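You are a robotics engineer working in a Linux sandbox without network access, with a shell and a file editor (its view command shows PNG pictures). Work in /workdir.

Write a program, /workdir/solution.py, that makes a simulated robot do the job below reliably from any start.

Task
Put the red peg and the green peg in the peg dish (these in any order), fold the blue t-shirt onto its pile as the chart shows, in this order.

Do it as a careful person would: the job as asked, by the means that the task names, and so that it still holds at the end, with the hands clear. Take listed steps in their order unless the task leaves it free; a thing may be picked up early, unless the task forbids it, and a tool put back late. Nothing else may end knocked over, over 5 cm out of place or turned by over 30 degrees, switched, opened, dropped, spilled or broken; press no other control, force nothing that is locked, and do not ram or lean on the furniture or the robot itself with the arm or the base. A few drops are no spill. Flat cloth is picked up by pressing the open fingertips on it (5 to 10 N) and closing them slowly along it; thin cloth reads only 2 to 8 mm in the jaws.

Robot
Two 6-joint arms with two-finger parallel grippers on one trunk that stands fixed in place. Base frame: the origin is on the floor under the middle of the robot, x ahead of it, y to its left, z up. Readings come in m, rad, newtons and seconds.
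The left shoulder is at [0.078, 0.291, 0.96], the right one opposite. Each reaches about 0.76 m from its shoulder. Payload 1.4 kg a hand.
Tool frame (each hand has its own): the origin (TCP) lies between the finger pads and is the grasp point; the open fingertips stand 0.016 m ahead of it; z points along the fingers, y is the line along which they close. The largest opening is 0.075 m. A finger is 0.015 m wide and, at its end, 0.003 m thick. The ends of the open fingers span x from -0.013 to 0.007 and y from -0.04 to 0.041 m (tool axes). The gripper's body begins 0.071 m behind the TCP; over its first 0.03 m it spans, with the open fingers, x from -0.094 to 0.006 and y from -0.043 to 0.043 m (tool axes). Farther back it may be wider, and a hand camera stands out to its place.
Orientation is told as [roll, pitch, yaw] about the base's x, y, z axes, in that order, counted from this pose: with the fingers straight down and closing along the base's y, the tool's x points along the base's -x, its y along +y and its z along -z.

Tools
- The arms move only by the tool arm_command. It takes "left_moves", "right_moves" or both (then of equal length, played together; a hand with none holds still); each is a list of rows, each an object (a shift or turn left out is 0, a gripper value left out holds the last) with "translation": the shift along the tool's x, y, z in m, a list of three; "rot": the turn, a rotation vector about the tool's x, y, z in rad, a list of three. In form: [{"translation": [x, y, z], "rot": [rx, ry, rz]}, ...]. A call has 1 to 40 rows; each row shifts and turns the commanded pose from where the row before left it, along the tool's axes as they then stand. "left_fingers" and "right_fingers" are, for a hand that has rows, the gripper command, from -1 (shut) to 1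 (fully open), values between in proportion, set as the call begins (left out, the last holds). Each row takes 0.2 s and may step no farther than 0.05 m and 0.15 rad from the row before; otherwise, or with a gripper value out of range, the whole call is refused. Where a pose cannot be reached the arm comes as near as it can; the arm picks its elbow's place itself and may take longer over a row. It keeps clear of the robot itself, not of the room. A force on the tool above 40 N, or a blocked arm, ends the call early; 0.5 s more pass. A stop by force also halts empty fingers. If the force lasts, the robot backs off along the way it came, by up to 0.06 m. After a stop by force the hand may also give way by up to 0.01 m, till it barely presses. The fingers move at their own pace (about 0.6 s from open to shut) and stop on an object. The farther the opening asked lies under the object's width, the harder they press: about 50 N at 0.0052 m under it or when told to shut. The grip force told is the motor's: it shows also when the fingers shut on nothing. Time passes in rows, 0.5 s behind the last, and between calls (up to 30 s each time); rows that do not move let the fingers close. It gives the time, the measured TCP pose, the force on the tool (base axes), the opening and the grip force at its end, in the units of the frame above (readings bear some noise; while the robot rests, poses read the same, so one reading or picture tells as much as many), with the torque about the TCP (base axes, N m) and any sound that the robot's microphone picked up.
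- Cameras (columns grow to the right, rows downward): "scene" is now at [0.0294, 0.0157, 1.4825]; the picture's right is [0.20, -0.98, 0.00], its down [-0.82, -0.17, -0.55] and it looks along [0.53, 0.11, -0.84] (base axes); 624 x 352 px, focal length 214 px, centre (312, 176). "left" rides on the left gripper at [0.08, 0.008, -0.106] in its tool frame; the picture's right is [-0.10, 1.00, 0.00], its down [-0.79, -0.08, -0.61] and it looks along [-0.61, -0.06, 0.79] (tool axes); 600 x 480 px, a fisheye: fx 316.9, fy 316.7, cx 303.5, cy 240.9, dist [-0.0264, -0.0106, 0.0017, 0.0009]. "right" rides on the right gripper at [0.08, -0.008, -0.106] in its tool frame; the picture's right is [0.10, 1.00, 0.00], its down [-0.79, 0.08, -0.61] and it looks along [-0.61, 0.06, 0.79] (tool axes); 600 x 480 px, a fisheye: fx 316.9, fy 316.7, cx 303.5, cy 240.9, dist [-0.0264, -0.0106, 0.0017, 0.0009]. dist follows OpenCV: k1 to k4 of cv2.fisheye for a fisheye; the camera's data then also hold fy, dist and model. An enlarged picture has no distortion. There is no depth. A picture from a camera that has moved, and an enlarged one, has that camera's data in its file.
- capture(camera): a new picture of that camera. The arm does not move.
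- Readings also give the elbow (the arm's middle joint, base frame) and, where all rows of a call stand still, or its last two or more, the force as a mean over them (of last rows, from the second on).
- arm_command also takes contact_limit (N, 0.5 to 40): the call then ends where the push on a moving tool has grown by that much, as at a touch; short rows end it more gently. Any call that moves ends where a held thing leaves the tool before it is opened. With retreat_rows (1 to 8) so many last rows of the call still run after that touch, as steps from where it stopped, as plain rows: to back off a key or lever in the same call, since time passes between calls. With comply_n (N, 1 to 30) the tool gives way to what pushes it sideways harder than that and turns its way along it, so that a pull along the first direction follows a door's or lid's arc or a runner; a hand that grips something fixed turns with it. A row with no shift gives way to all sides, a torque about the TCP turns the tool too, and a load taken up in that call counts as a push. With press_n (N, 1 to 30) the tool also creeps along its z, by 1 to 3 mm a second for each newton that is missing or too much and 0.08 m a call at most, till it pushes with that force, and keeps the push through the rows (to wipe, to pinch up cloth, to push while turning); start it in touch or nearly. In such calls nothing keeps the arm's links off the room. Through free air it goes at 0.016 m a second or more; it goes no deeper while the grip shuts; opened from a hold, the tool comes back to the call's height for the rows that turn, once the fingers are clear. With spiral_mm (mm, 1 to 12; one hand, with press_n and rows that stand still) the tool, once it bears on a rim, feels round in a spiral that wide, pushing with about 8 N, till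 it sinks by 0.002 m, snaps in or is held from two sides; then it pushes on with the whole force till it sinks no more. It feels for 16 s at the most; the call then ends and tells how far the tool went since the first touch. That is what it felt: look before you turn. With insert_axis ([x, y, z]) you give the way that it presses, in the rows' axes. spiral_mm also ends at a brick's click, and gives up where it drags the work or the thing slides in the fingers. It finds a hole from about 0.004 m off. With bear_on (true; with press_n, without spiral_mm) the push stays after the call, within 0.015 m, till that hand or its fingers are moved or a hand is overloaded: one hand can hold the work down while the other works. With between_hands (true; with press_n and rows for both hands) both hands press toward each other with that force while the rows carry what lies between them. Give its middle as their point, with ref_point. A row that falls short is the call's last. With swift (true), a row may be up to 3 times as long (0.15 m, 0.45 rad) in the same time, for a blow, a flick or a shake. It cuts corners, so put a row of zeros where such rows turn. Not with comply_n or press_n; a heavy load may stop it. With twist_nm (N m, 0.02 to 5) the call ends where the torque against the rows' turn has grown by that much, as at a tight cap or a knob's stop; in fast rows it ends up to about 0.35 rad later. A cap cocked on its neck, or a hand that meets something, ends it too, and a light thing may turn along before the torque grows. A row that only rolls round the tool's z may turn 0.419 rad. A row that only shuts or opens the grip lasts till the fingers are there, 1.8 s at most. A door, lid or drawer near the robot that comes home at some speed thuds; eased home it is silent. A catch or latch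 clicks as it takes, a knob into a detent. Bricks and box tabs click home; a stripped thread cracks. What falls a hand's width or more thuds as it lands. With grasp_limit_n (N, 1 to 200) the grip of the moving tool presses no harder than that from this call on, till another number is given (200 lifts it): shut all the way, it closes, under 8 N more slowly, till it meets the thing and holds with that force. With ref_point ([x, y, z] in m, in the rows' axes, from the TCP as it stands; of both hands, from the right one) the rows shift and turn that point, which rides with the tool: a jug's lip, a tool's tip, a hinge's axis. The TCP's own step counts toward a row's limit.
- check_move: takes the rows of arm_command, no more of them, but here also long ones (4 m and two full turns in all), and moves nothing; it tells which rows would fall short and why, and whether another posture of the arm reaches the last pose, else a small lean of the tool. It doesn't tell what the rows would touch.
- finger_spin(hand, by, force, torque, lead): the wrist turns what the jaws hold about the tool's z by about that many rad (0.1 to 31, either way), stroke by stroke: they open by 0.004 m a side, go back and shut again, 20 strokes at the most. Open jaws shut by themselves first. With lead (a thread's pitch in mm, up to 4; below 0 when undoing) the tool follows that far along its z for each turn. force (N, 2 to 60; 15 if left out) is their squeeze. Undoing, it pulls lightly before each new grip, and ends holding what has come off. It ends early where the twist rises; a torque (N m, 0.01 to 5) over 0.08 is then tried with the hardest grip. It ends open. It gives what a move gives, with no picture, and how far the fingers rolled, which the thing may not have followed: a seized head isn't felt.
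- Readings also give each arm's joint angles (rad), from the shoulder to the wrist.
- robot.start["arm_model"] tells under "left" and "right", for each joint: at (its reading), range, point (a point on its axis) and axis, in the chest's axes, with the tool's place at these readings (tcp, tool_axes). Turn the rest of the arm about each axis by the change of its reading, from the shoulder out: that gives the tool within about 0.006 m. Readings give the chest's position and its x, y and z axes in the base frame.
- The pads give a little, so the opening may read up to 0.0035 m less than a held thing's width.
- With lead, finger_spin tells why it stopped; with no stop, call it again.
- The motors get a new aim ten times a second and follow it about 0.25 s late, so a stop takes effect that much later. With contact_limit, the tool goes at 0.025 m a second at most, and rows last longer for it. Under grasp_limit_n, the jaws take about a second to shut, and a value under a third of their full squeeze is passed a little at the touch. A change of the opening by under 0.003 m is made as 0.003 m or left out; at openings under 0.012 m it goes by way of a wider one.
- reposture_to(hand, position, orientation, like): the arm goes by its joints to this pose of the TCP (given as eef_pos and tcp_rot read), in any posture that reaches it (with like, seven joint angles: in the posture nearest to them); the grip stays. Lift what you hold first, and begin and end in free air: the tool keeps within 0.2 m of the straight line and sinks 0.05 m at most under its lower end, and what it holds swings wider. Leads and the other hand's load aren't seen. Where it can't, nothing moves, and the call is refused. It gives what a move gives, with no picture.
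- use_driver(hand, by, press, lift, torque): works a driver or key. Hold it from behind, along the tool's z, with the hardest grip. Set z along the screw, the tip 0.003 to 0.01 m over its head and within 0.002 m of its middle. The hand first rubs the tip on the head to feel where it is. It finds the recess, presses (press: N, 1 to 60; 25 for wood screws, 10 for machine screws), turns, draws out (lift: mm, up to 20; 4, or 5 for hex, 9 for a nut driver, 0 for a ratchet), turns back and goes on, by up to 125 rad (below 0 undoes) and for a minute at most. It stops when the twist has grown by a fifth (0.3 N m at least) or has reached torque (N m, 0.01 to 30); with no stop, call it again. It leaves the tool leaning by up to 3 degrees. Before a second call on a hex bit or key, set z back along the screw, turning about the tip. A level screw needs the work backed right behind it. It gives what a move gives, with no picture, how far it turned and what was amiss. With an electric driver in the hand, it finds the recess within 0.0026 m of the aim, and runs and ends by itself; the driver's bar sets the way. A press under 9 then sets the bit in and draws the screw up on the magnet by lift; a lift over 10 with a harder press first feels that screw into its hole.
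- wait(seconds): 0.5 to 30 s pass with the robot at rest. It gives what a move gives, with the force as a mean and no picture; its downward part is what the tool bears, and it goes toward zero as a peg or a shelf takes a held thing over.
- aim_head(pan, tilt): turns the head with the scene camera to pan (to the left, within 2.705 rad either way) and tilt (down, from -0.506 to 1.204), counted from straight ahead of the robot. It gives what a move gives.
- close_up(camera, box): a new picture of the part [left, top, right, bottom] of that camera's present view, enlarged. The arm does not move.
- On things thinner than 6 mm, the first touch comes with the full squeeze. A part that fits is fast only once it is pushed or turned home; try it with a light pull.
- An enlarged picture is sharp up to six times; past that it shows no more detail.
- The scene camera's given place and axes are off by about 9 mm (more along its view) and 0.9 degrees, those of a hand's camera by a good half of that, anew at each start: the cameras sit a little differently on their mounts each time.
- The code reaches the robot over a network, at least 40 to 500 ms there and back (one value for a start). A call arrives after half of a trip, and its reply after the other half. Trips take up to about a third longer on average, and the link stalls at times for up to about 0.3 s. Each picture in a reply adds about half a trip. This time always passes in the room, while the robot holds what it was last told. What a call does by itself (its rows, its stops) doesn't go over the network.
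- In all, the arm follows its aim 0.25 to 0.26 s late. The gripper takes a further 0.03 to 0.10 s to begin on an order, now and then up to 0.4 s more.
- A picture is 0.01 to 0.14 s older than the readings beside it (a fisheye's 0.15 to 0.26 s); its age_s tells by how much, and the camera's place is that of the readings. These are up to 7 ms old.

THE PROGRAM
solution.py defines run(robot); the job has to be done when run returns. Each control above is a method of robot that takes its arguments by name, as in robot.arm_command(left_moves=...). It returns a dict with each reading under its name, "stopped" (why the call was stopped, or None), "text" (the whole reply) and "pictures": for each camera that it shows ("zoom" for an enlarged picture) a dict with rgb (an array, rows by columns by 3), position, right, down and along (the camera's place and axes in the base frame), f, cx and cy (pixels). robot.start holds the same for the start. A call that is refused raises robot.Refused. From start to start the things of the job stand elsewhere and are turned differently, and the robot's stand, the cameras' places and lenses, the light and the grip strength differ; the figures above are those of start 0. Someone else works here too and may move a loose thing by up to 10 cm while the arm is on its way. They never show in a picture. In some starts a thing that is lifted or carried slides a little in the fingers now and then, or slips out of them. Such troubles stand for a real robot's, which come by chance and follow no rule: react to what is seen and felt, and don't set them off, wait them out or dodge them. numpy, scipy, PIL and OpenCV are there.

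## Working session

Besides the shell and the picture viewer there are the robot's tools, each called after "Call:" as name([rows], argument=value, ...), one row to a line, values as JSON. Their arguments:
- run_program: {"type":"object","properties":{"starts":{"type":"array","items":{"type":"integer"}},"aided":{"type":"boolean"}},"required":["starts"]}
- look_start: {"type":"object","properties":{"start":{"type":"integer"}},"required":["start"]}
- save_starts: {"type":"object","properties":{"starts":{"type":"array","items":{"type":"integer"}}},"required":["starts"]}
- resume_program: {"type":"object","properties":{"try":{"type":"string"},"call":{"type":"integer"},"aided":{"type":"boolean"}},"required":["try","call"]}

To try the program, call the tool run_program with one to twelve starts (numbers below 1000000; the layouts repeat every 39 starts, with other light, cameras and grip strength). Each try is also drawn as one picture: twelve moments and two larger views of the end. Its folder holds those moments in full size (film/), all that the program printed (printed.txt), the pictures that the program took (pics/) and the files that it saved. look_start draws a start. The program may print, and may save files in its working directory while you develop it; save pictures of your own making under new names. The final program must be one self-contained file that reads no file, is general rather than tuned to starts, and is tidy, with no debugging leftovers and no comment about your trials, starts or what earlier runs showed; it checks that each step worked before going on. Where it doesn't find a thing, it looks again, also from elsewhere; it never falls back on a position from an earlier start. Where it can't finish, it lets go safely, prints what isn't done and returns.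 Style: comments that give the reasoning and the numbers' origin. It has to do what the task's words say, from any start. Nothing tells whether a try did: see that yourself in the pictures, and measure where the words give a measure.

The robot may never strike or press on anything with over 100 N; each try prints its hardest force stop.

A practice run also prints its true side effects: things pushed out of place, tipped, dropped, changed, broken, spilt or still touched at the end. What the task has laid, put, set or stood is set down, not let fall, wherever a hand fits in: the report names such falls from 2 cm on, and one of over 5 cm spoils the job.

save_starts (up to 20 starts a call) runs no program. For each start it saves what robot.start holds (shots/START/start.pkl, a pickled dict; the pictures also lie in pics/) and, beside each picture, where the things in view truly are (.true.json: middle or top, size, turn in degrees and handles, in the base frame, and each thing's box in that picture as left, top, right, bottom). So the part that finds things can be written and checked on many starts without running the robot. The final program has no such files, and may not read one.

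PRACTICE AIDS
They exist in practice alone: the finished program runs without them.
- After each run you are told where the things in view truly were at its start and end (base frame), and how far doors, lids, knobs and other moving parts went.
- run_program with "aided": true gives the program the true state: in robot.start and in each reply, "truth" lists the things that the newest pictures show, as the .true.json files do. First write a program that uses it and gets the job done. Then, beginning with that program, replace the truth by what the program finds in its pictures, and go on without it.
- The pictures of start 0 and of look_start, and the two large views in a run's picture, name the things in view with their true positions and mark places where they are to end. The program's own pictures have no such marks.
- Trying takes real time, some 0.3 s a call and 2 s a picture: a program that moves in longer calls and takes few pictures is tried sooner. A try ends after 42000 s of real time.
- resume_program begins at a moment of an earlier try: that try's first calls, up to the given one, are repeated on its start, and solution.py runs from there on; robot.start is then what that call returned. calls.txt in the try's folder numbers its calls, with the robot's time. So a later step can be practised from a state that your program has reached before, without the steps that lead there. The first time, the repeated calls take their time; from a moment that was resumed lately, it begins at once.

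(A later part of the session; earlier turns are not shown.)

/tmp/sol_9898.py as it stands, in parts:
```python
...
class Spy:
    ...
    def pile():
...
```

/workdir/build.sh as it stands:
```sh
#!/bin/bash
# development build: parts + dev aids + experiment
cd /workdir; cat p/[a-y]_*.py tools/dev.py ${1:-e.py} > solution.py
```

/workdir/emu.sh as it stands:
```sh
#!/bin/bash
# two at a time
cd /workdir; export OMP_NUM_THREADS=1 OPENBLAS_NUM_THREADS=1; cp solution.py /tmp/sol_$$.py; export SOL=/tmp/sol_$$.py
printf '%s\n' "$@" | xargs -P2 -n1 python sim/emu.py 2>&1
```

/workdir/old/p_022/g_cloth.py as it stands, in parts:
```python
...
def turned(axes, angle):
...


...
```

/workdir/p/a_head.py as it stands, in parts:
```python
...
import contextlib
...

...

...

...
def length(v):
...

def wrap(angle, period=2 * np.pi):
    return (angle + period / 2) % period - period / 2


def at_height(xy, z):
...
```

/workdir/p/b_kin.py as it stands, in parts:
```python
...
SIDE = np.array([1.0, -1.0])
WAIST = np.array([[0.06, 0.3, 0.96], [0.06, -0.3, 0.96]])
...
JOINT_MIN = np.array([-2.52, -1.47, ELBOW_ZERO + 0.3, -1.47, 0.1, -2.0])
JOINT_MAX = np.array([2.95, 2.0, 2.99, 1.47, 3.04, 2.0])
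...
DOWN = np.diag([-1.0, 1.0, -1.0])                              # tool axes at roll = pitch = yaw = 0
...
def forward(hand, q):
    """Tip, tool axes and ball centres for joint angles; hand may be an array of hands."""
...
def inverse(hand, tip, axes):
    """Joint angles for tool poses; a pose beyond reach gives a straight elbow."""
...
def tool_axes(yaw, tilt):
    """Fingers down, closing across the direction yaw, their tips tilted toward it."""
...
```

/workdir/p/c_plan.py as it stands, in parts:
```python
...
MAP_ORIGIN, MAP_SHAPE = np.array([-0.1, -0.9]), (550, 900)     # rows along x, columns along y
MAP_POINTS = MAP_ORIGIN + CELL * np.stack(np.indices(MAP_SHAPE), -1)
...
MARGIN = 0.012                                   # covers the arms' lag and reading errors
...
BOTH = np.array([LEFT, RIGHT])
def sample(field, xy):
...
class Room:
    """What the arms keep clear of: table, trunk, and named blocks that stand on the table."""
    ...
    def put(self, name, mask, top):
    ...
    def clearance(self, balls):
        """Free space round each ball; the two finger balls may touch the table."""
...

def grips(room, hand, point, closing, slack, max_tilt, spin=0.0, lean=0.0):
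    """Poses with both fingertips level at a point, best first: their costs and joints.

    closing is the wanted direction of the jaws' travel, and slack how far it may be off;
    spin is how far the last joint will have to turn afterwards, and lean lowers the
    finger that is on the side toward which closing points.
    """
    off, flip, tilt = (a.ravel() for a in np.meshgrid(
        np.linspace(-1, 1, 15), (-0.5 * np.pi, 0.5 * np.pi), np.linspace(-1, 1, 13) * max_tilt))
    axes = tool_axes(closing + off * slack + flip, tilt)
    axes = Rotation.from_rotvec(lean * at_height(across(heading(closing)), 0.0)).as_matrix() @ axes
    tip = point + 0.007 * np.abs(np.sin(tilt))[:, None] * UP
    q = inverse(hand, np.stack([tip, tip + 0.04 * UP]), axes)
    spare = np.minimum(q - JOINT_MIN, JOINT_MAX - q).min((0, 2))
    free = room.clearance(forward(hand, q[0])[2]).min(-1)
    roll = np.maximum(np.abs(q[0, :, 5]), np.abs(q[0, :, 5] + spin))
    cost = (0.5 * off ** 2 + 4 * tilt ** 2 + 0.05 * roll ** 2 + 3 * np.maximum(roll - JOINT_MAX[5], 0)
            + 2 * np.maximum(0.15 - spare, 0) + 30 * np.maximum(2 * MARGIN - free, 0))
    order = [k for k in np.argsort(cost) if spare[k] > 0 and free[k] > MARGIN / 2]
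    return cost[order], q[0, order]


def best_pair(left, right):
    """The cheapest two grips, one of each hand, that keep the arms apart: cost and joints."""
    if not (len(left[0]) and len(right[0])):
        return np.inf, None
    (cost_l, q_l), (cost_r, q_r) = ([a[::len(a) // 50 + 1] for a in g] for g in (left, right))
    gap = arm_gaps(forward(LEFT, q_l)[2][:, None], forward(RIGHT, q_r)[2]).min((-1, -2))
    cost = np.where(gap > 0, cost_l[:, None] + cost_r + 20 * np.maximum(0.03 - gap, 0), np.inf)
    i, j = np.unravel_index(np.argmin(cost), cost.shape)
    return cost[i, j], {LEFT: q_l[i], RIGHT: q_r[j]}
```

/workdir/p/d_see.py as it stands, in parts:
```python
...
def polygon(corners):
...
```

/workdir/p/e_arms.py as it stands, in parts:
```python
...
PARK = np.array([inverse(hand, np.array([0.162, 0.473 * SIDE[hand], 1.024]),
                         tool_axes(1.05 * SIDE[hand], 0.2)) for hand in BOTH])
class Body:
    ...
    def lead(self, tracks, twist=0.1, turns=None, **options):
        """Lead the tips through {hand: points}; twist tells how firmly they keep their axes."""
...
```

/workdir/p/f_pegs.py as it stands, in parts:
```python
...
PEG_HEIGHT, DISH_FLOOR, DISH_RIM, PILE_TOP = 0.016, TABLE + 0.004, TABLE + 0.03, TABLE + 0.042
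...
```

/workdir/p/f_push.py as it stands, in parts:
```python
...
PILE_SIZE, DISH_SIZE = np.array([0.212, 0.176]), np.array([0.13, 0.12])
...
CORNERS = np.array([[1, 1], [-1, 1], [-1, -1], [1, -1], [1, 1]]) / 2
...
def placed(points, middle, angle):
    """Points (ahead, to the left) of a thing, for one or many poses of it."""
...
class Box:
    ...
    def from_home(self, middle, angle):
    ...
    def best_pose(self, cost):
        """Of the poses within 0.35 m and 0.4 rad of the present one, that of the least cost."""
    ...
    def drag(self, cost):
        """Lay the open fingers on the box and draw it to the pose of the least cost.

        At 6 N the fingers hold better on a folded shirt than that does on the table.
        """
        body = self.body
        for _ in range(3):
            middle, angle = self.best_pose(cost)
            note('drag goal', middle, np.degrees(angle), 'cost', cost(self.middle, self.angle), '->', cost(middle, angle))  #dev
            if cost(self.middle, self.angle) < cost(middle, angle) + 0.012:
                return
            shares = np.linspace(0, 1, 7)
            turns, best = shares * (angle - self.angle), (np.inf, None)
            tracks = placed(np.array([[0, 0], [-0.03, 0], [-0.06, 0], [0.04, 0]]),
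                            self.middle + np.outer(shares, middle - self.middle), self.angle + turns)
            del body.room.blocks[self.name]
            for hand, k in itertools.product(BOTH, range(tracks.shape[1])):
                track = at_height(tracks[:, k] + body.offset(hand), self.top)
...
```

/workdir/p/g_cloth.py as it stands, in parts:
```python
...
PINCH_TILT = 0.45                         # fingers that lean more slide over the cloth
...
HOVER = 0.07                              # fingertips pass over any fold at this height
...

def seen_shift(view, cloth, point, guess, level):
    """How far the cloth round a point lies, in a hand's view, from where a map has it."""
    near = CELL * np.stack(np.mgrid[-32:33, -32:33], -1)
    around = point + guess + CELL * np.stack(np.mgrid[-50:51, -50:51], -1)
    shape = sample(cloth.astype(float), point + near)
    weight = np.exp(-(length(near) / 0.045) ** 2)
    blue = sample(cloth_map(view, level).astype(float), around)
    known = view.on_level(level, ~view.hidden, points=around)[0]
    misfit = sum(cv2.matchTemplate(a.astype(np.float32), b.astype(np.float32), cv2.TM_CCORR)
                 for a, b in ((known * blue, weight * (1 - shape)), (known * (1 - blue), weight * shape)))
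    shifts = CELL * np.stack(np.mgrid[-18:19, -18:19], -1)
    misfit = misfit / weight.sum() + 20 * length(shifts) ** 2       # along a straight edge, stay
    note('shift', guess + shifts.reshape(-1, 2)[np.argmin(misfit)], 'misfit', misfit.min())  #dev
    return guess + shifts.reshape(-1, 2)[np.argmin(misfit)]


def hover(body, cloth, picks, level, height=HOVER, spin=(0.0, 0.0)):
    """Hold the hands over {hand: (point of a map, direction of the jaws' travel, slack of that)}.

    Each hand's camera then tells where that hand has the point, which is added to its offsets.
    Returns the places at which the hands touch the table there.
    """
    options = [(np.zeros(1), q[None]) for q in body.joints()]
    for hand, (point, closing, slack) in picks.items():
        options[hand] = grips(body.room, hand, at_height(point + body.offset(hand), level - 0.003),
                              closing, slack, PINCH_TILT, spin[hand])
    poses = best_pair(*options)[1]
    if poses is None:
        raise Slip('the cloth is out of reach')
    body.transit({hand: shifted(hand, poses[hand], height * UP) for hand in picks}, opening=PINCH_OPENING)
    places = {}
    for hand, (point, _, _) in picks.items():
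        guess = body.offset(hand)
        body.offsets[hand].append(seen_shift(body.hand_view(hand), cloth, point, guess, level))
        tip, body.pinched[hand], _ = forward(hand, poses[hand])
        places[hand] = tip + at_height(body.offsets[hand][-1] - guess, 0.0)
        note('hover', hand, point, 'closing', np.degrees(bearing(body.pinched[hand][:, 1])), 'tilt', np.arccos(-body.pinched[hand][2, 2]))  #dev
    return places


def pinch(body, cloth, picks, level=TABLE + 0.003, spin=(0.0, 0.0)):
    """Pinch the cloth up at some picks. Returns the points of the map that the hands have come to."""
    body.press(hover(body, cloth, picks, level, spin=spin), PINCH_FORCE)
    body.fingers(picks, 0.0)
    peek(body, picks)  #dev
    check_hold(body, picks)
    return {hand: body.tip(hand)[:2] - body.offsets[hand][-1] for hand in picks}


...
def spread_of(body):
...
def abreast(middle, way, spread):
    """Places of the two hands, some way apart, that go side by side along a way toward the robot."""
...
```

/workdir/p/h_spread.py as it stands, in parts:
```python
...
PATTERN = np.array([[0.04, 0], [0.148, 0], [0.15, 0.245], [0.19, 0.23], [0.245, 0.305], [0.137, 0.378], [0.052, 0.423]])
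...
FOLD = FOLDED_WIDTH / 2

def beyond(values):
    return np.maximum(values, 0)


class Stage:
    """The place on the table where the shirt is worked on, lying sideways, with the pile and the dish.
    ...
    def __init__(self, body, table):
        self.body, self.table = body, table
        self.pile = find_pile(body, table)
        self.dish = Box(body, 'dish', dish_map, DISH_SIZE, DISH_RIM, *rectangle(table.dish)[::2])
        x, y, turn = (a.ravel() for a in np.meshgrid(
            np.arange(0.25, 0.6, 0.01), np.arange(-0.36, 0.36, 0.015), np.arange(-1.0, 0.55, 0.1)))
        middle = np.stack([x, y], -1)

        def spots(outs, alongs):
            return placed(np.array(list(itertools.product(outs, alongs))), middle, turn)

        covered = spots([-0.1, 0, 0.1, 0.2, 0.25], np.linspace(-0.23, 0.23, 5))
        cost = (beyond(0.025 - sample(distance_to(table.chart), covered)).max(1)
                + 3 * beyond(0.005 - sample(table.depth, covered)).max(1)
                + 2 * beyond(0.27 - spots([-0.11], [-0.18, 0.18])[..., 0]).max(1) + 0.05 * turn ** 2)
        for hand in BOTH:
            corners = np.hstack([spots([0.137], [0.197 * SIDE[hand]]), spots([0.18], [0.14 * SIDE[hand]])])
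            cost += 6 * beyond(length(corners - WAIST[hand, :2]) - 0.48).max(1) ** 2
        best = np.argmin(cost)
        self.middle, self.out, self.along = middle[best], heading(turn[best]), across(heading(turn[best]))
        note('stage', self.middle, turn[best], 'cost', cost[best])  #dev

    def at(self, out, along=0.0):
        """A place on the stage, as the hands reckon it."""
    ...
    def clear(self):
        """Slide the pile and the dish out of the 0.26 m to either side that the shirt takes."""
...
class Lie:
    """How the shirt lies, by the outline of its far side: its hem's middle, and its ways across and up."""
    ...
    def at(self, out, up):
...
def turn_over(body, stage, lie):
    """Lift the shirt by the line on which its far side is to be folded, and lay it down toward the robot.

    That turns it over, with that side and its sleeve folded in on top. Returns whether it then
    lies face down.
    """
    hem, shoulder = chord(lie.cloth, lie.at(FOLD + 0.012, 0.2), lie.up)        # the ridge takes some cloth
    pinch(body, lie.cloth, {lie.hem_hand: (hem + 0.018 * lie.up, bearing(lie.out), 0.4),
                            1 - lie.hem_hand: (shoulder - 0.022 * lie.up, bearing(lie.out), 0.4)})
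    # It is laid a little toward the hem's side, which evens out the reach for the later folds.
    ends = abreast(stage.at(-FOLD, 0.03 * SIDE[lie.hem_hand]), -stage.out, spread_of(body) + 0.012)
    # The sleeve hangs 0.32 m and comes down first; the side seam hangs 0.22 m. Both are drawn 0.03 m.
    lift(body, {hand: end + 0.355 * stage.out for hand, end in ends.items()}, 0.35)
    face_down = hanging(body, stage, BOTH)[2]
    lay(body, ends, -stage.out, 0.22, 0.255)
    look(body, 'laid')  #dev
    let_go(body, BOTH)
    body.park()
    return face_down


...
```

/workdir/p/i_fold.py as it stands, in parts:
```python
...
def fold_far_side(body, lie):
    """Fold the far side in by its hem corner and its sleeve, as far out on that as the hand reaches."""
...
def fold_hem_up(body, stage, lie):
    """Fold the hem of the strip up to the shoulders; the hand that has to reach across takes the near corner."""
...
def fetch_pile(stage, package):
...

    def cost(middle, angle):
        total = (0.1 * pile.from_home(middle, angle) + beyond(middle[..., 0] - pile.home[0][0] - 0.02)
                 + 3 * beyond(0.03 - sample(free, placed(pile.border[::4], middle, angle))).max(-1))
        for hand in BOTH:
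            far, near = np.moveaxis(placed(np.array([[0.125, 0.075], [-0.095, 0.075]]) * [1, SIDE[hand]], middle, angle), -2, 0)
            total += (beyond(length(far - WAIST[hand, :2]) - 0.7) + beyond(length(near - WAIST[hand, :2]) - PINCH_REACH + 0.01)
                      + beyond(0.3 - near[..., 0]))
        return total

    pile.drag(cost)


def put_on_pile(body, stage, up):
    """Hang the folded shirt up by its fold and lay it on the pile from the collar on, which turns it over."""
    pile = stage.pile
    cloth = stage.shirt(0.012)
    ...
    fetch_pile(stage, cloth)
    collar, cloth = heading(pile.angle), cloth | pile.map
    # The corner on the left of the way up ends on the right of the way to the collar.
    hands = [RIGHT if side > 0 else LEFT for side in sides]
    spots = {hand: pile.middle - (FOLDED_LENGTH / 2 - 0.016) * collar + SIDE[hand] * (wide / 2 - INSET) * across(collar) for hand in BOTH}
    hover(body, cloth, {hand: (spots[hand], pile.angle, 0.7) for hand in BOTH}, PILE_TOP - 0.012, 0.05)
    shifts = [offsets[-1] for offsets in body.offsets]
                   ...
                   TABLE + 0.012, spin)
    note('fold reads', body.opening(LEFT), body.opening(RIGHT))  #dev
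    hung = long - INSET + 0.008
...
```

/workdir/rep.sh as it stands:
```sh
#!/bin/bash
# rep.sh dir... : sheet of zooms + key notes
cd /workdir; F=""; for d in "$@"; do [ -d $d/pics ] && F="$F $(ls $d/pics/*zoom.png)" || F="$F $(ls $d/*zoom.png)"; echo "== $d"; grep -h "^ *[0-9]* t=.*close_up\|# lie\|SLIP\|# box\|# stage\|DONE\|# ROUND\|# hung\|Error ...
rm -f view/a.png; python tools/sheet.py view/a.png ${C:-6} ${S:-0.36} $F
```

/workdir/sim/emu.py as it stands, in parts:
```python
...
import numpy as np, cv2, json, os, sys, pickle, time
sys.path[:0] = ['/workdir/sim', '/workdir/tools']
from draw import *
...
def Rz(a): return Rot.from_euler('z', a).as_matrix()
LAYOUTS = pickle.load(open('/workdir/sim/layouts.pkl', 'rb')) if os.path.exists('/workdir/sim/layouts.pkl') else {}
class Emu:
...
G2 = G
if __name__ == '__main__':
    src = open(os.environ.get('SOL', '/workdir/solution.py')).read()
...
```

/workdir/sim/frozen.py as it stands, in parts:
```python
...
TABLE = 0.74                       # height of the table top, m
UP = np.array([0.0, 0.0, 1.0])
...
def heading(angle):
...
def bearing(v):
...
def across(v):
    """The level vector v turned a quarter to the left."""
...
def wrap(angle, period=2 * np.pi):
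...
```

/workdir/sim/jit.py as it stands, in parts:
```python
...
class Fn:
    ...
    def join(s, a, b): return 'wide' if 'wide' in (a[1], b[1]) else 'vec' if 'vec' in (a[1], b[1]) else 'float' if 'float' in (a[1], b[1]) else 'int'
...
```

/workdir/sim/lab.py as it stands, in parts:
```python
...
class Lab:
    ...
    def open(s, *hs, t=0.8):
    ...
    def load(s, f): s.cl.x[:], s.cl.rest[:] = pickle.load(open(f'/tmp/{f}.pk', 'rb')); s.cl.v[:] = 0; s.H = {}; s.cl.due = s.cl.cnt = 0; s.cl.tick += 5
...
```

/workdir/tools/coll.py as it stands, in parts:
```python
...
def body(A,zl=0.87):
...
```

```bash
cd /workdir && cat > tools/dry.py <<'E'
# kinematics only: the folding steps on ideal cloth maps
import sys,pickle,types; sys.path.insert(0,'/workdir/tools'); import prog, numpy as np
G={}; prog.use(G,'y'); globals().update({k:v for k,v in G.items() if not k.startswith('__')})
LOG=[]
def note(*a): LOG.append(a)
for k in ('look','tell','peek'): G[k]=lambda *a,**k:None
G['note']=note; G['seen_shift']=lambda *a:np.zeros(2)
LAY=pickle.load(open('/workdir/sim/layouts.pkl','rb'))
class Dry(Body):
    def __init__(s):
        s.room=Room(); s.aim=PARK.copy(); s.offsets=([np.zeros(2)],[np.zeros(2)]); s.pinched=[DOWN,DOWN]; s.w=[0.075,0.075]; s.paths=[]
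    def pose(s,h): return forward(h,s.aim[h])[:2]
    def joints(s): return s.aim.copy()
    def opening(s,h): return s.w[h] or 0.004
    def force(s,h): return np.array([0,0,6.0])
    def play(s,path,hands,speed=0,opening=None,**o):
        s.paths.append(np.array(path)); 
        for h in hands: s.aim[h]=path[-1][h]
        return True
    def fingers(s,hands,opening,**o):
        for h in hands: s.w[h]=opening
    def press(s,targets,force,opening=None):
        s.lead({h:p+np.outer([0.025,0.012,0],UP) for h,p in targets.items()})
    def hand_view(s,h): return None
    def scene(s,r=None): return None
def rect(m,a,size): return polygon(placed(CORNERS*size,np.array(m[:2],float),a))
class DBox(Box):
    def locate(s):
        s.map=s.cover=rect(s.middle,s.angle,s.size); s.body.room.put(s.name,s.map,s.top)
    def drag(s,cost):
        s.middle,s.angle=s.best_pose(cost); note('drag',s.middle,np.degrees(s.angle),float(cost(s.middle,s.angle))); s.locate()
    def push(s,cost,free): s.drag(cost)
def world(n):
    L=LAY[n]; b=Dry(); t=types.SimpleNamespace(); a,d=L['front']; t.depth=MAP_POINTS@heading(a)-d; c=L['chart']
    t.chart=rect(np.array(c[:2])+0.05*heading(c[2]),c[2],np.array([0.12,0.42])); b.room.put('chart',t.chart,TABLE+0.27)
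    t.dish=rect(L['dish'],L['dish'][2],DISH_SIZE); G['Box']=DBox
    G['find_pile']=lambda b,t:DBox(b,'pile',None,PILE_SIZE,PILE_TOP,np.array(L['pile'][:2]),wrap(L['pile'][2]+np.pi/2))
    st=Stage(b,t); st.shirt=lambda h=0:st.cloth; st.cloth=np.zeros(MAP_SHAPE,bool); st.clear(); return b,st
def shape(st,hem_hand,skew,pts,shift=0.0):
    out=heading(bearing(st.out)+skew); up=-SIDE[hem_hand]*across(out); o=st.at(shift,0.03*SIDE[hem_hand])-0.205*up
    return polygon([o+a*out+b*up for a,b in pts])
HALF=[tuple(p) for p in PATTERN]+[(0,0.40),(-0.052,0.423),(-0.091,0.40),(-0.091,0)]
STRIP=[(0.091,0),(0.091,0.40),(0.052,0.423),(0,0.40),(-0.052,0.423),(-0.091,0.40),(-0.091,0)]
PACK=[(0.091,0.205),(0.091,0.42),(-0.091,0.42),(-0.091,0.205)]
def step(b,f):
    LOG.clear(); b.aim=PARK.copy()
    try: f(); r=''
    except Trouble as e: r=str(e)
    fl=[a[1] for a in LOG if 'fault' in a[0]]
    return ' '.join(f'{1000*x:.0f}' if x>0.006 else '.' for x in fl)+' '+r
def run(n,hem,skew,which='tfhp'):
    b,st=world(n); G['hanging']=lambda *a:(0.3,0.3,True); out=[]
    lie=Lie(shape(st,hem,skew,HALF),st)
    if 't' in which: out.append(step(b,lambda:turn_over(b,st,lie)))
    if 'f' in which: out.append(step(b,lambda:fold_far_side(b,lie)))
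    st.cloth=shape(st,hem,skew,STRIP)
    if 'h' in which: out.append(step(b,lambda:fold_hem_up(b,st,lie)))
    st.cloth=shape(st,hem,skew,PACK)
    if 'p' in which: out.append(step(b,lambda:put_on_pile(b,st,lie.up))); out.append(str([a[1:] for a in LOG if a[0]=='drag']))
    return f'{n} x {st.middle[0]:.2f} y {st.middle[1]:.2f} a {bearing(st.out):.1f} hem {hem} skew {skew}: '+' | '.join(out)
if __name__=='__main__':
    from multiprocessing import Pool
    jobs=[(int(n),h,s,sys.argv[1]) for n in sys.argv[3:] for h in (0,1) for s in eval(sys.argv[2])]
    for r in Pool(2).starmap(run,jobs): print(r)
E
OMP_NUM_THREADS=1 OPENBLAS_NUM_THREADS=1 timeout 550 python tools/dry.py tfhp "(-0.08,0,0.08)" 19 4 0 12
```

```text
19 x 0.38 y 0.00 a -0.0 hem 0 skew -0.08: . . . . . .  | . . . . .  | . . 9 . .  |  the cloth is out of reach | [(array([ 0.395, -0.31 ]), np.float64(-7.081688194767061), 0.07411604918080766)]
19 x 0.38 y 0.00 a -0.0 hem 0 skew 0: . . . . . .  | . . . . .  | . . 9 . .  |  the cloth is out of reach | [(array([ 0.395, -0.31 ]), np.float64(-7.081688194767061), 0.0799094481431569)]
19 x 0.38 y 0.00 a -0.0 hem 0 skew 0.08: . . . . . .  | . . . . .  | . . . . .  |  the cloth is out of reach | [(array([ 0.395, -0.32 ]), np.float64(-7.081688194767061), 0.09004067328532711)]
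19 x 0.38 y 0.00 a -0.0 hem 1 skew -0.08: . . . . . .  | . . . . .  | . . . . .  |  the cloth is out of reach | [(array([ 0.405, -0.27 ]), np.float64(-7.081688194767061), 0.019892475842498526)]
19 x 0.38 y 0.00 a -0.0 hem 1 skew 0: . . . . . .  | . . . . .  | . . 15 . .  |  the cloth is out of reach | [(array([ 0.405, -0.27 ]), np.float64(-7.081688194767061), 0.019892475842498526)]
19 x 0.38 y 0.00 a -0.0 hem 1 skew 0.08: . . . . . .  | . . . . .  | . . 8 . .  |  the cloth is out of reach | [(array([ 0.405, -0.27 ]), np.float64(-7.081688194767061), 0.019892475842498526)]
4 x 0.39 y 0.00 a -0.0 hem 0 skew -0.08: . . . . . .  | . . . . .  | . . 9 . .  |  the cloth is out of reach | [(array([ 0.401, -0.306]), np.float64(-5.270422048691771), 0.062070120303800234)]
4 x 0.39 y 0.00 a -0.0 hem 0 skew 0: . . . . . .  | . . . . .  | . . 16 . .  |  the cloth is out of reach | [(array([ 0.391, -0.306]), np.float64(0.4591559026164656), 0.05280765981939648)]
4 x 0.39 y 0.00 a -0.0 hem 0 skew 0.08: . . . . . .  | . . . . .  | . . 10 . .  |  the cloth is out of reach | [(array([ 0.391, -0.306]), np.float64(0.4591559026164656), 0.05652936596919371)]
4 x 0.39 y 0.00 a -0.0 hem 1 skew -0.08: . . . . . .  | . . . . .  | . . 6 . .  |  the cloth is out of reach | [(array([ 0.421, -0.256]), np.float64(-5.270422048691771), 0.017338820596099713)]
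4 x 0.39 y 0.00 a -0.0 hem 1 skew 0: . . . . . .  | . . . . .  | . . 12 . .  |  the cloth is out of reach | [(array([ 0.421, -0.256]), np.float64(-5.270422048691771), 0.017338820596099713)]
4 x 0.39 y 0.00 a -0.0 hem 1 skew 0.08: . . . . . .  | . . . . .  | . . 11 . .  |  the cloth is out of reach | [(array([ 0.421, -0.256]), np.float64(-5.270422048691771), 0.017338820596099713)]
0 x 0.47 y 0.00 a -0.0 hem 0 skew -0.08: . . . . . .  |  the cloth is out of reach |  the cloth is out of reach |  the cloth is out of reach | [(array([ 0.463, -0.304]), np.float64(2.0000000000000027), 0.13477981739468048)]
0 x 0.47 y 0.00 a -0.0 hem 0 skew 0: . . . . . .  |  the cloth is out of reach |  the cloth is out of reach |  the cloth is out of reach | [(array([ 0.463, -0.304]), np.float64(2.0000000000000027), 0.12648249655173843)]
0 x 0.47 y 0.00 a -0.0 hem 0 skew 0.08: . . . . . .  |  the cloth is out of reach |  the cloth is out of reach |  the cloth is out of reach | [(array([ 0.463, -0.304]), np.float64(2.0000000000000027), 0.12648249655173843)]
0 x 0.47 y 0.00 a -0.0 hem 1 skew -0.08: . . . . . .  |  the cloth is out of reach |  the cloth is out of reach |  the cloth is out of reach | [(array([ 0.473, -0.224]), np.float64(2.0000000000000027), 0.01984943324127921)]
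0 x 0.47 y 0.00 a -0.0 hem 1 skew 0: . . . . . .  |  the cloth is out of reach |  the cloth is out of reach |  the cloth is out of reach | [(array([ 0.473, -0.224]), np.float64(2.0000000000000027), 0.01984943324127921)]
0 x 0.47 y 0.00 a -0.0 hem 1 skew 0.08: . . . . . .  |  the cloth is out of reach |  the cloth is out of reach |  the cloth is out of reach | [(array([ 0.473, -0.224]), np.float64(2.0000000000000027), 0.01984943324127921)]
12 x 0.38 y 0.00 a -0.0 hem 0 skew -0.08: . . . . . .  | . . . . .  | . . 9 . .  |  the cloth is out of reach | [(array([ 0.392, -0.313]), np.float64(1.2704220486917661), 0.06299933593733496)]
12 x 0.38 y 0.00 a -0.0 hem 0 skew 0: . . . . . .  | . . . . .  | . . 9 . .  |  the cloth is out of reach | [(array([ 0.402, -0.303]), np.float64(1.2704220486917661), 0.05074129994931371)]
12 x 0.38 y 0.00 a -0.0 hem 0 skew 0.08: . . . . . .  | . . . . .  | . . 10 . .  |  the cloth is out of reach | [(array([ 0.412, -0.303]), np.float64(6.999999999999997), 0.05778208362970945)]
12 x 0.38 y 0.00 a -0.0 hem 1 skew -0.08: . . . . . .  | . . . . .  | . . . . .  |  the cloth is out of reach | [(array([ 0.412, -0.163]), np.float64(6.999999999999997), 0.003999999999999998)]
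12 x 0.38 y 0.00 a -0.0 hem 1 skew 0: . . . . . .  | . . . . .  | . . 15 . .  |  the cloth is out of reach | [(array([ 0.432, -0.153]), np.float64(6.999999999999997), 0.00380073351530377)]
12 x 0.38 y 0.00 a -0.0 hem 1 skew 0.08: . . . . . .  | . . . . .  | . . 8 . .  |  the cloth is out of reach | [(array([ 0.412, -0.153]), np.float64(6.999999999999997), 0.0029999999999999975)]
```

```bash
cd /workdir && python - <<'E'
s=open('p/c_plan.py').read()
a=s.index("def grips("); b=s.index("def best_pair")
s=s[:a]+'''def grips(room, hand, point, closing, slack, max_tilt, later=None):
    """Poses with both fingertips level at a point, best first: their costs and joints.

    closing is the wanted direction of the jaws' travel, and slack how far it may be off.
    later is a place that the hand should also reach with that grip, and its turn on the way.
    """
    off, flip, tilt = (a.ravel() for a in np.meshgrid(
        np.linspace(-1, 1, 15), (-0.5 * np.pi, 0.5 * np.pi), np.linspace(-1, 1, 13) * max_tilt))
    axes = tool_axes(closing + off * slack + flip, tilt)
    tip = point + 0.007 * np.abs(np.sin(tilt))[:, None] * UP
    q = inverse(hand, np.stack([tip, tip + 0.04 * UP]), axes)
    spare = np.minimum(q - JOINT_MIN, JOINT_MAX - q).min((0, 2))
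    free = room.clearance(forward(hand, q[0])[2]).min(-1)
    cost = (0.5 * off ** 2 + 4 * tilt ** 2 + 0.05 * q[0, :, 5] ** 2
            + 2 * beyond(0.15 - spare) + 30 * beyond(2 * MARGIN - free))
    if later is not None:
        then = inverse(hand, later[0], turned(axes, later[1]))
        cost += 15 * length(forward(hand, then)[0] - later[0]) + 3 * beyond(np.abs(then[:, 5]) - JOINT_MAX[5])
    order = [k for k in np.argsort(cost) if spare[k] > 0 and free[k] > MARGIN / 2]
    return cost[order], q[0, order]


'''+s[b:]
open('p/c_plan.py','w').write(s)
s=open('p/h_spread.py').read()
s=s.replace('''def beyond(values):
    return np.maximum(values, 0)


''','')
open('p/h_spread.py','w').write(s)
s=open('p/a_head.py').read()
s=s.replace("def wrap(",'''def beyond(values):
    return np.maximum(values, 0)


def wrap(''')
open('p/a_head.py','w').write(s)
s=open('p/g_cloth.py').read()
s=s.replace("height=HOVER, spin=(0.0, 0.0)):","height=HOVER, tilt=PINCH_TILT, later=(None, None)):")
s=s.replace("closing, slack, PINCH_TILT, spin[hand])","closing, slack, tilt, later[hand])")
s=s.replace("level=TABLE + 0.003, spin=(0.0, 0.0)):","level=TABLE + 0.003, later=(None, None)):").replace("level, spin=spin)","level, later=later)")
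open('p/g_cloth.py','w').write(s)
s=open('p/i_fold.py').read()
a=s.index("    hover(body, cloth, {hand: (spots"); b=s.index("    note('fold reads'")
s=s[:a]+'''    hover(body, cloth, {hand: (spots[hand], pile.angle, 0.7) for hand in BOTH}, PILE_TOP - 0.012, 0.05, 0.85)
    shifts = [offsets[-1] for offsets in body.offsets]
    points = pinch(body, cloth, {hand: (corner, bearing(up) - 0.25 * side, 0.55) for hand, corner, side in zip(hands, corners, sides)},
                   TABLE + 0.012, [(at_height(spots[hand], PILE_TOP), pile.angle + np.pi - bearing(up)) for hand in BOTH])
'''+s[b:]
a=s.index("    def cost(middle, angle):"); b=s.index("    pile.drag(cost)")
s=s[:a]+'''    def cost(middle, angle):
        gap = sample(free, placed(pile.border[::4], middle, angle)).min(-1)
        total = (0.05 * pile.from_home(middle, angle) + beyond(middle[..., 0] - pile.home[0][0] - 0.02)
                 + beyond(0.035 - gap) + 3 * beyond(0.012 - gap))
        for hand in BOTH:
            far, near = np.moveaxis(placed(np.array([[0.125, 0.075], [-0.095, 0.075]]) * [1, SIDE[hand]], middle, angle), -2, 0)
            total += (0.4 * beyond(length(far - WAIST[hand, :2]) - 0.64) + 0.4 * beyond(length(near - WAIST[hand, :2]) - 0.52)
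                      + beyond(0.3 - near[..., 0]))
        return total

'''+s[b:]
open('p/i_fold.py','w').write(s)
s=open('p/f_push.py').read()
s=s.replace("< cost(middle, angle) + 0.012:","< cost(middle, angle) + 0.018:")
open('p/f_push.py','w').write(s)
import pickle,numpy as np
L=pickle.load(open('sim/layouts.pkl','rb')); print(sorted((round(float(L[n]['front'][1]),2),n) for n in L))
E
OMP_NUM_THREADS=1 OPENBLAS_NUM_THREADS=1 timeout 550 python tools/dry.py p "(-0.08,0,0.08)" 19 4 1 12 | sed 's/np.float64//g'
```

```text
[(0.1, 12), (0.1, 18), (0.1, 21), (0.1, 32), (0.15, 22), (0.18, 8), (0.19, 3), (0.19, 37), (0.19, 38), (0.2, 14), (0.2, 25), (0.21, 9), (0.21, 11), (0.22, 5), (0.22, 16), (0.22, 33), (0.22, 36), (0.23, 13), (0.23, 17), (0.24, 2), (0.24, 19), (0.24, 20), (0.24, 23), (0.24, 27), (0.25, 15), (0.26, 10), (0.27, 26), (0.28, 4), (0.28, 30), (0.28, 34), (0.28, 35), (0.29, 24), (0.29, 28), (0.29, 31), (0.3, 6), (0.33, 7), (0.34, 1), (0.34, 29), (0.38, 0)]
19 x 0.38 y 0.00 a -0.0 hem 0 skew -0.08:  the cloth is out of reach | [(array([ 0.405, -0.31 ]), (-7.081688194767061), 0.07493053869105851)]
19 x 0.38 y 0.00 a -0.0 hem 0 skew 0:  the cloth is out of reach | [(array([ 0.405, -0.32 ]), (-7.081688194767061), 0.07621902631025837)]
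19 x 0.38 y 0.00 a -0.0 hem 0 skew 0.08:  the cloth is out of reach | [(array([ 0.405, -0.32 ]), (-7.081688194767061), 0.07915015864205703)]
19 x 0.38 y 0.00 a -0.0 hem 1 skew -0.08:  the cloth is out of reach | [(array([ 0.405, -0.18 ]), (-7.081688194767061), 0.014140815280171304)]
19 x 0.38 y 0.00 a -0.0 hem 1 skew 0:  the cloth is out of reach | [(array([ 0.405, -0.18 ]), (-7.081688194767061), 0.014140815280171304)]
19 x 0.38 y 0.00 a -0.0 hem 1 skew 0.08:  the cloth is out of reach | [(array([ 0.405, -0.18 ]), (-7.081688194767061), 0.014140815280171304)]
4 x 0.39 y 0.00 a -0.0 hem 0 skew -0.08:  the cloth is out of reach | [(array([ 0.401, -0.316]), (0.4591559026164656), 0.06754456605113526)]
4 x 0.39 y 0.00 a -0.0 hem 0 skew 0:  the cloth is out of reach | [(array([ 0.401, -0.306]), (0.4591559026164656), 0.06253356329407198)]
4 x 0.39 y 0.00 a -0.0 hem 0 skew 0.08:  the cloth is out of reach | [(array([ 0.401, -0.306]), (6.188733853924696), 0.06375625784960041)]
4 x 0.39 y 0.00 a -0.0 hem 1 skew -0.08:  the cloth is out of reach | [(array([ 0.401, -0.216]), (0.4591559026164656), 0.011504412882169671)]
4 x 0.39 y 0.00 a -0.0 hem 1 skew 0:  the cloth is out of reach | [(array([ 0.401, -0.216]), (0.4591559026164656), 0.011504412882169671)]
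4 x 0.39 y 0.00 a -0.0 hem 1 skew 0.08:  the cloth is out of reach | [(array([ 0.401, -0.216]), (0.4591559026164656), 0.011504412882169671)]
1 x 0.44 y 0.00 a -0.0 hem 0 skew -0.08:  the cloth is out of reach | [(array([ 0.428, -0.302]), (1.7295779513082254), 0.0805692075511047)]
1 x 0.44 y 0.00 a -0.0 hem 0 skew 0:  the cloth is out of reach | [(array([ 0.418, -0.292]), (1.7295779513082254), 0.07502773248190021)]
1 x 0.44 y 0.00 a -0.0 hem 0 skew 0.08:  the cloth is out of reach | [(array([ 0.428, -0.302]), (7.459155902616462), 0.07715378607938862)]
1 x 0.44 y 0.00 a -0.0 hem 1 skew -0.08:  the cloth is out of reach | [(array([ 0.458, -0.172]), (7.459155902616462), 0.0046655512754639914)]
1 x 0.44 y 0.00 a -0.0 hem 1 skew 0:  the cloth is out of reach | [(array([ 0.458, -0.172]), (7.459155902616462), 0.0046655512754639914)]
1 x 0.44 y 0.00 a -0.0 hem 1 skew 0.08:  the cloth is out of reach | [(array([ 0.458, -0.172]), (7.459155902616462), 0.0046655512754639914)]
12 x 0.38 y 0.00 a -0.0 hem 0 skew -0.08:  the cloth is out of reach | [(array([ 0.402, -0.313]), (1.2704220486917661), 0.06949977790996223)]
12 x 0.38 y 0.00 a -0.0 hem 0 skew 0:  the cloth is out of reach | [(array([ 0.402, -0.313]), (6.999999999999997), 0.0651055008391319)]
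12 x 0.38 y 0.00 a -0.0 hem 0 skew 0.08:  the cloth is out of reach | [(array([ 0.402, -0.303]), (6.999999999999997), 0.06412023625532044)]
12 x 0.38 y 0.00 a -0.0 hem 1 skew -0.08:  the cloth is out of reach | [(array([ 0.412, -0.173]), (6.999999999999997), 0.002499999999999994)]
12 x 0.38 y 0.00 a -0.0 hem 1 skew 0:  the cloth is out of reach | [(array([ 0.412, -0.163]), (6.999999999999997), 0.001999999999999999)]
12 x 0.38 y 0.00 a -0.0 hem 1 skew 0.08:  the cloth is out of reach | [(array([ 0.422, -0.153]), (6.999999999999997), 0.0015811388300841893)]
```

```bash
cd /workdir && python - <<'E'
s=open('p/i_fold.py').read()
s=s.replace("    collar, cloth = heading(pile.angle), cloth | pile.map\n","    collar, cloth = heading(pile.angle), cloth | pile.map\n    del body.room.blocks['pile']\n")
open('p/i_fold.py','w').write(s)
E
OMP_NUM_THREADS=1 OPENBLAS_NUM_THREADS=1 timeout 550 python tools/dry.py p "(-0.08,0,0.08)" 19 4 1 12 | sed 's/np.float64//g; s/\[(array.*//'
```

```text
19 x 0.38 y 0.00 a -0.0 hem 0 skew -0.08: . . 12 18 . 6 .  | 
19 x 0.38 y 0.00 a -0.0 hem 0 skew 0: . . . . . 6 .  | 
19 x 0.38 y 0.00 a -0.0 hem 0 skew 0.08: . . . . . 6 .  | 
19 x 0.38 y 0.00 a -0.0 hem 1 skew -0.08: . . . . . . .  | 
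19 x 0.38 y 0.00 a -0.0 hem 1 skew 0: . . 12 7 . . .  | 
19 x 0.38 y 0.00 a -0.0 hem 1 skew 0.08: . . 16 36 . . .  | 
4 x 0.39 y 0.00 a -0.0 hem 0 skew -0.08: . . . . . . .  | 
4 x 0.39 y 0.00 a -0.0 hem 0 skew 0: . . . . . 7 .  | 
4 x 0.39 y 0.00 a -0.0 hem 0 skew 0.08: . . . . . . .  | 
4 x 0.39 y 0.00 a -0.0 hem 1 skew -0.08: . . . 8 10 8 .  | 
4 x 0.39 y 0.00 a -0.0 hem 1 skew 0: . . . . 6 10 .  | 
4 x 0.39 y 0.00 a -0.0 hem 1 skew 0.08: . . . . . . .  | 
1 x 0.44 y 0.00 a -0.0 hem 0 skew -0.08: . . . . . . .  | 
1 x 0.44 y 0.00 a -0.0 hem 0 skew 0: . 6 . . . 8 .  | 
1 x 0.44 y 0.00 a -0.0 hem 0 skew 0.08: . . . . . 7 .  | 
1 x 0.44 y 0.00 a -0.0 hem 1 skew -0.08: . . . . 9 . .  | 
1 x 0.44 y 0.00 a -0.0 hem 1 skew 0: . . . 6 . . .  | 
1 x 0.44 y 0.00 a -0.0 hem 1 skew 0.08: . . 26 . . . .  | 
12 x 0.38 y 0.00 a -0.0 hem 0 skew -0.08: . . . . . . .  | 
12 x 0.38 y 0.00 a -0.0 hem 0 skew 0: . . . . . 7 .  | 
12 x 0.38 y 0.00 a -0.0 hem 0 skew 0.08: . . 12 15 . . .  | 
12 x 0.38 y 0.00 a -0.0 hem 1 skew -0.08: . . 7 . . 7 .  | 
12 x 0.38 y 0.00 a -0.0 hem 1 skew 0: . . . . 6 . .  | 
12 x 0.38 y 0.00 a -0.0 hem 1 skew 0.08: . . . . . . .  | 
```

```bash
cd /workdir && python - <<'E'
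s=open('p/c_plan.py').read()
s=s.replace("a[::len(a) // 50 + 1]","a[::len(a) // 130 + 1]").replace("cost_r + 20 * np.maximum(0.03 - gap, 0), np.inf)","cost_r + 15 * beyond(0.035 - gap) + 100 * beyond(MARGIN - gap), np.inf)")
s=s.replace("30 * beyond(2 * MARGIN - free))","30 * beyond(2 * MARGIN - free) + 100 * beyond(MARGIN - free))")
open('p/c_plan.py','w').write(s)
E
OMP_NUM_THREADS=1 OPENBLAS_NUM_THREADS=1 timeout 570 python tools/dry.py fhp "(-0.1,0,0.1)" 19 4 6 7 1 | sed 's/np.float64//g; s/\[(array.*//'
```

```text
19 x 0.38 y 0.00 a -0.0 hem 0 skew -0.1: . . . . .  | . . 8 . .  | . . 8 . . 6 .  | 
19 x 0.38 y 0.00 a -0.0 hem 0 skew 0: . . . . .  | . . 9 . .  | . . 7 . . 7 .  | 
19 x 0.38 y 0.00 a -0.0 hem 0 skew 0.1: . . . . .  | . . . . .  | . . 8 . . . .  | 
19 x 0.38 y 0.00 a -0.0 hem 1 skew -0.1: . . . . .  | . . 7 . .  | . . 16 . . . .  | 
19 x 0.38 y 0.00 a -0.0 hem 1 skew 0: . . . . .  | . . 15 . .  | . . 10 20 . . .  | 
19 x 0.38 y 0.00 a -0.0 hem 1 skew 0.1: . . . . .  | . . . . .  | . . . . . 7 .  | 
4 x 0.39 y 0.00 a -0.0 hem 0 skew -0.1: . . . . .  | . . 8 . .  | . . . . . . .  | 
4 x 0.39 y 0.00 a -0.0 hem 0 skew 0: . . . . .  | . . 16 . .  | . . . . . 7 .  | 
4 x 0.39 y 0.00 a -0.0 hem 0 skew 0.1: . . . . .  | . . 7 . .  | . . 9 . . . .  | 
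4 x 0.39 y 0.00 a -0.0 hem 1 skew -0.1: . . . . .  | . . . . .  | . . . . . 9 .  | 
4 x 0.39 y 0.00 a -0.0 hem 1 skew 0: . . . . .  | . . 12 . .  | . . 7 . . . .  | 
4 x 0.39 y 0.00 a -0.0 hem 1 skew 0.1: . . . . .  | . . . . .  | . . . . 6 . .  | 
6 x 0.40 y 0.00 a -0.0 hem 0 skew -0.1: . . . . .  |  the cloth is out of reach | . . . . . 7 .  | 
6 x 0.40 y 0.00 a -0.0 hem 0 skew 0: . . . . .  | . . 8 . .  | . . . . . . .  | 
6 x 0.40 y 0.00 a -0.0 hem 0 skew 0.1: . . . . .  | . . 7 . .  | . . . . . . .  | 
6 x 0.40 y 0.00 a -0.0 hem 1 skew -0.1: . . . . .  | . . 24 . .  | . . . . . . .  | 
6 x 0.40 y 0.00 a -0.0 hem 1 skew 0: . . . . .  | . . 7 . .  | . . . . 10 . .  | 
6 x 0.40 y 0.00 a -0.0 hem 1 skew 0.1: . . . . .  | . . . . .  | . . . . 7 . .  | 
7 x 0.44 y 0.00 a -0.0 hem 0 skew -0.1: . . . . .  |  the cloth is out of reach | . . . . . 7 .  | 
7 x 0.44 y 0.00 a -0.0 hem 0 skew 0:  the cloth is out of reach |  the cloth is out of reach | . . . . . 7 .  | 
7 x 0.44 y 0.00 a -0.0 hem 0 skew 0.1:  the cloth is out of reach | . . 7 . .  | . . . . . 7 .  | 
7 x 0.44 y 0.00 a -0.0 hem 1 skew -0.1:  the cloth is out of reach | . . . . .  | . . . . 9 . .  | 
7 x 0.44 y 0.00 a -0.0 hem 1 skew 0: . . . . .  |  the cloth is out of reach | . 9 . . 7 . .  | 
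7 x 0.44 y 0.00 a -0.0 hem 1 skew 0.1: . . . . .  |  the cloth is out of reach | . . . . . . .  | 
1 x 0.44 y 0.00 a -0.0 hem 0 skew -0.1: . . . . .  |  the cloth is out of reach | . . . . . 7 .  | 
1 x 0.44 y 0.00 a -0.0 hem 0 skew 0:  the cloth is out of reach |  the cloth is out of reach | . . . . . 7 .  | 
1 x 0.44 y 0.00 a -0.0 hem 0 skew 0.1:  the cloth is out of reach | . . . . .  | . . . . . 7 .  | 
1 x 0.44 y 0.00 a -0.0 hem 1 skew -0.1:  the cloth is out of reach | . . . . .  | . . . . . . .  | 
1 x 0.44 y 0.00 a -0.0 hem 1 skew 0: . . . . .  |  the cloth is out of reach | . . 6 . 7 . .  | 
1 x 0.44 y 0.00 a -0.0 hem 1 skew 0.1: . . . . .  |  the cloth is out of reach | . . . . . . .  | 
```

```bash
cd /workdir && python - <<'E'
s=open('p/c_plan.py').read()
s=s.replace("np.linspace(-1, 1, 13) * max_tilt))","np.linspace(-1, 1, 19) * (max_tilt + 0.225)))")
s=s.replace("cost = (0.5 * off ** 2 + 4 * tilt ** 2 + 0.05","cost = (0.5 * off ** 2 + 4 * tilt ** 2 + 25 * beyond(np.abs(tilt) - max_tilt) + 0.05")
s=s.replace("""slack how far it may be off.
""","""slack how far it may be off;
    max_tilt is passed only where nothing else reaches.
""")
open('p/c_plan.py','w').write(s)
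s=open('p/h_spread.py').read()
a=s.index("    # It is laid a little toward"); b=s.index("    # The sleeve hangs")
s=s[:a]+'''    # The shoulders need the most reach later on, so it is laid as far toward the hem's side as
    # leaves the near hem corner within reach of the other hand.
    shifts = SIDE[lie.hem_hand] * np.linspace(-0.06, 0.03, 10)
    corners = stage.at(-0.075, shifts[:, None] + 0.18 * SIDE[lie.hem_hand])
    shift = shifts[np.argmin(np.abs(length(corners - WAIST[1 - lie.hem_hand, :2]) - 0.56))]
    ends = abreast(stage.at(-FOLD, shift), -stage.out, spread_of(body) + 0.012)
'''+s[b:]
open('p/h_spread.py','w').write(s)
s=open('tools/dry.py').read()
s=s.replace("o=st.at(shift,0.03*SIDE[hem_hand])-0.205*up","o=st.at(shift,min(0.03,np.sqrt(0.56**2-(st.middle[0]-0.135)**2)-0.48)*SIDE[hem_hand])-0.197*up")
open('tools/dry.py','w').write(s)
E
OMP_NUM_THREADS=1 OPENBLAS_NUM_THREADS=1 timeout 570 python tools/dry.py fhp "(-0.07,0.07)" 19 6 7 0 | sed 's/np.float64//g; s/\[(array.*//'; ./build.sh && time FLAT=-1 TB=300 EMU="dict(kc=30,Lb=.009,yld=4)" ./emu.sh 19 13 && W=2500 ./rep.sh /tmp/emu/19 /tmp/emu/13
```

```text
19 x 0.38 y 0.00 a -0.0 hem 0 skew -0.07: . . . . .  | . . . . .  | . . . . . . .  | 
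19 x 0.38 y 0.00 a -0.0 hem 0 skew 0.07: . . . . .  | . . 13 . .  | . . . . . 7 .  | 
19 x 0.38 y 0.00 a -0.0 hem 1 skew -0.07: . . . . .  | . . 13 . .  | . . . . . 8 .  | 
19 x 0.38 y 0.00 a -0.0 hem 1 skew 0.07: . . . . .  | . . . . .  | . . . . 8 8 .  | 
6 x 0.40 y 0.00 a -0.0 hem 0 skew -0.07: . . . . .  | . . . . .  | . . . . . . .  | 
6 x 0.40 y 0.00 a -0.0 hem 0 skew 0.07: . . . . .  | . . . . .  | . . . . . . .  | 
6 x 0.40 y 0.00 a -0.0 hem 1 skew -0.07: . . . . .  | . . . . .  | . . . . . . .  | 
6 x 0.40 y 0.00 a -0.0 hem 1 skew 0.07: . . . . .  | . . . . .  | . . . . 8 . .  | 
7 x 0.44 y 0.00 a -0.0 hem 0 skew -0.07: . . . . .  | . . . . .  | . . . . 6 . .  | 
7 x 0.44 y 0.00 a -0.0 hem 0 skew 0.07: . . . . .  | . . . . .  | . . . . . 7 .  | 
7 x 0.44 y 0.00 a -0.0 hem 1 skew -0.07: . . . . .  | . . . . .  | . . . . . . .  | 
7 x 0.44 y 0.00 a -0.0 hem 1 skew 0.07: . . . . .  | . . . . .  | . . . . . . .  | 
0 x 0.47 y 0.00 a -0.0 hem 0 skew -0.07: . . . . .  | . . . . .  | . . . . 10 . .  | 
0 x 0.47 y 0.00 a -0.0 hem 0 skew 0.07: . . . . .  | . . . . .  | . . . . . . .  | 
0 x 0.47 y 0.00 a -0.0 hem 1 skew -0.07: . . . . .  | . . . . .  | . . . . . . .  | 
0 x 0.47 y 0.00 a -0.0 hem 1 skew 0.07: . . . . .  | . . . . .  | . . . . . . .  | 
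19 t=150 awake 41 calls 122 real 43 [(42.9, 'arms meet'), (134.7, 'out of reach')] pegs [20, 20] 
13 t=173 awake 56 calls 161 real 52 [(93.4, 'arms meet')] pegs [20, 20] 
== /tmp/emu/19
  6|  7|  8|stage [0.38 0.  ] -0.0 cost 0.0243|  9|lie: misfit 0.0037 area 0.1317 flat True hem 0 turn -0.0 straight 0.256 folds [0.147 0.151] neat False|hung 0.358 median 0.258 low quarter 0.254 sun 49 spread 0.3514| 19| 21| 27|lie: misfit 0.0038 area 0.101 flat True hem 0 turn -3.008 straight 0.4 folds [0.076 0.078] neat True| 36| 44|box [0.378 0.012] -102.7483 size 0.2062 0.4129 fill 0.9177 widths [0.232 0.198 0.185 0.173 0.157]| 53| 61|box [ 0.355 -0.096] -102.7483 size 0.228 0.2134 fill 0.9225 widths [0.202 0.221 0.239 0.239 0.159]|drag goal [ 0.402 -0.344] -7.6305 cost 0.1606 -> 0.0914| 67|drag goal [ 0.406 -0.333] 8.1258 cost 0.1337 -> 0.0788| 73|drag goal [ 0.408 -0.334] 10.2744 cost 0.1556 -> 0.078| 79| 92| 96|104|push pile side 3 slant -0.125 way 0.1266 turn -21.766 expect [ 0.415 -0.492] hand 1 opening 0.075 short None|108|push pile side 1 slant 0.25 way 0.0961 turn -16.5133 expect [ 0.445 -0.414] hand 1 opening 0.075 short None|112|push pile side 3 slant -0.25 way 0.042 turn 3.6055 expect [ 0.427 -0.457] hand 1 opening 0.075 short -0.0213|116|push pile side 1 slant 0.25 way 0.042 turn 3.6055 expect [ 0.446 -0.407] hand 1 opening 0.075 short 0.0111|120|ALL DONE|

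== /tmp/emu/13
  6|  7|  8|stage [0.38 0.  ] -0.0 cost 0.0243|drag goal [ 0.41  -0.382] 1.6683 cost 0.1945 -> 0.04| 16|drag goal [ 0.406 -0.378] 0.9521 cost 0.0481 -> 0.0396| 17|lie: misfit 0.0037 area 0.1331 flat True hem 0 turn -0.0 straight 0.282 folds [0.149 0.159] neat False|hung 0.354 median 0.242 low quarter 0.226 sun 46 spread 0.3501| 28| 30| 36|lie: misfit 0.0039 area 0.0978 flat True hem 0 turn 2.0054 straight 0.416 folds [0.068 0.073] neat False|hung 0.358 median 0.242 low quarter 0.222 sun 0 spread 0.3519| 47| 49| 55|lie: misfit 0.0058 area 0.1005 flat True hem 0 turn 4.0107 straight 0.398 folds [0.062 0.097] neat False|hung 0.362 median 0.242 low quarter 0.226 sun 44 spread 0.3482| 66| 68| 74|lie: misfit 0.0049 area 0.1048 flat True hem 0 turn 3.008 straight 0.406 folds [0.078 0.095] neat True| 84| 92|box [0.386 0.037] -95.0134 size 0.1898 0.4185 fill 0.9711 widths [0.214 0.175 0.174 0.18  0.184]|102|110|box [ 0.388 -0.08 ] -103.6077 size 0.2218 0.2124 fill 0.9716 widths [0.207 0.219 0.227 0.23  0.19 ]|drag goal [ 0.396 -0.318] 0.9521 cost 0.1742 -> 0.0679|116|drag goal [ 0.405 -0.323] 6.6816 cost 0.09 -> 0.0695|123|drag goal [ 0.397 -0.316] 0.9521 cost 0.0909 -> 0.0688|130|143|147|155|push pile side 1 slant -0.25 way 0.0961 turn 0.0 expect [ 0.406 -0.199] hand 1 opening 0.075 short None|159|ALL DONE|

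real	0m52.890s
user	1m34.798s
sys	0m0.801s
```

```bash
cd /workdir && rm -f view/a.png; python tools/sheet.py view/a.png 4 0.52 $(ls /tmp/emu/19/*zoom.png | tail -12) $(ls /tmp/emu/13/*zoom.png | tail -8); grep -n "fault 0.0[1-9]\|fault 0.[1-9]" /tmp/emu/19/log.txt /tmp/emu/13/log.txt
```

```text
/tmp/emu/19/log.txt:156:   # lead fault 0.0366
/tmp/emu/19/log.txt:169:   # lead fault 0.0222
/tmp/emu/19/log.txt:282:   # press fault 0.0146
```

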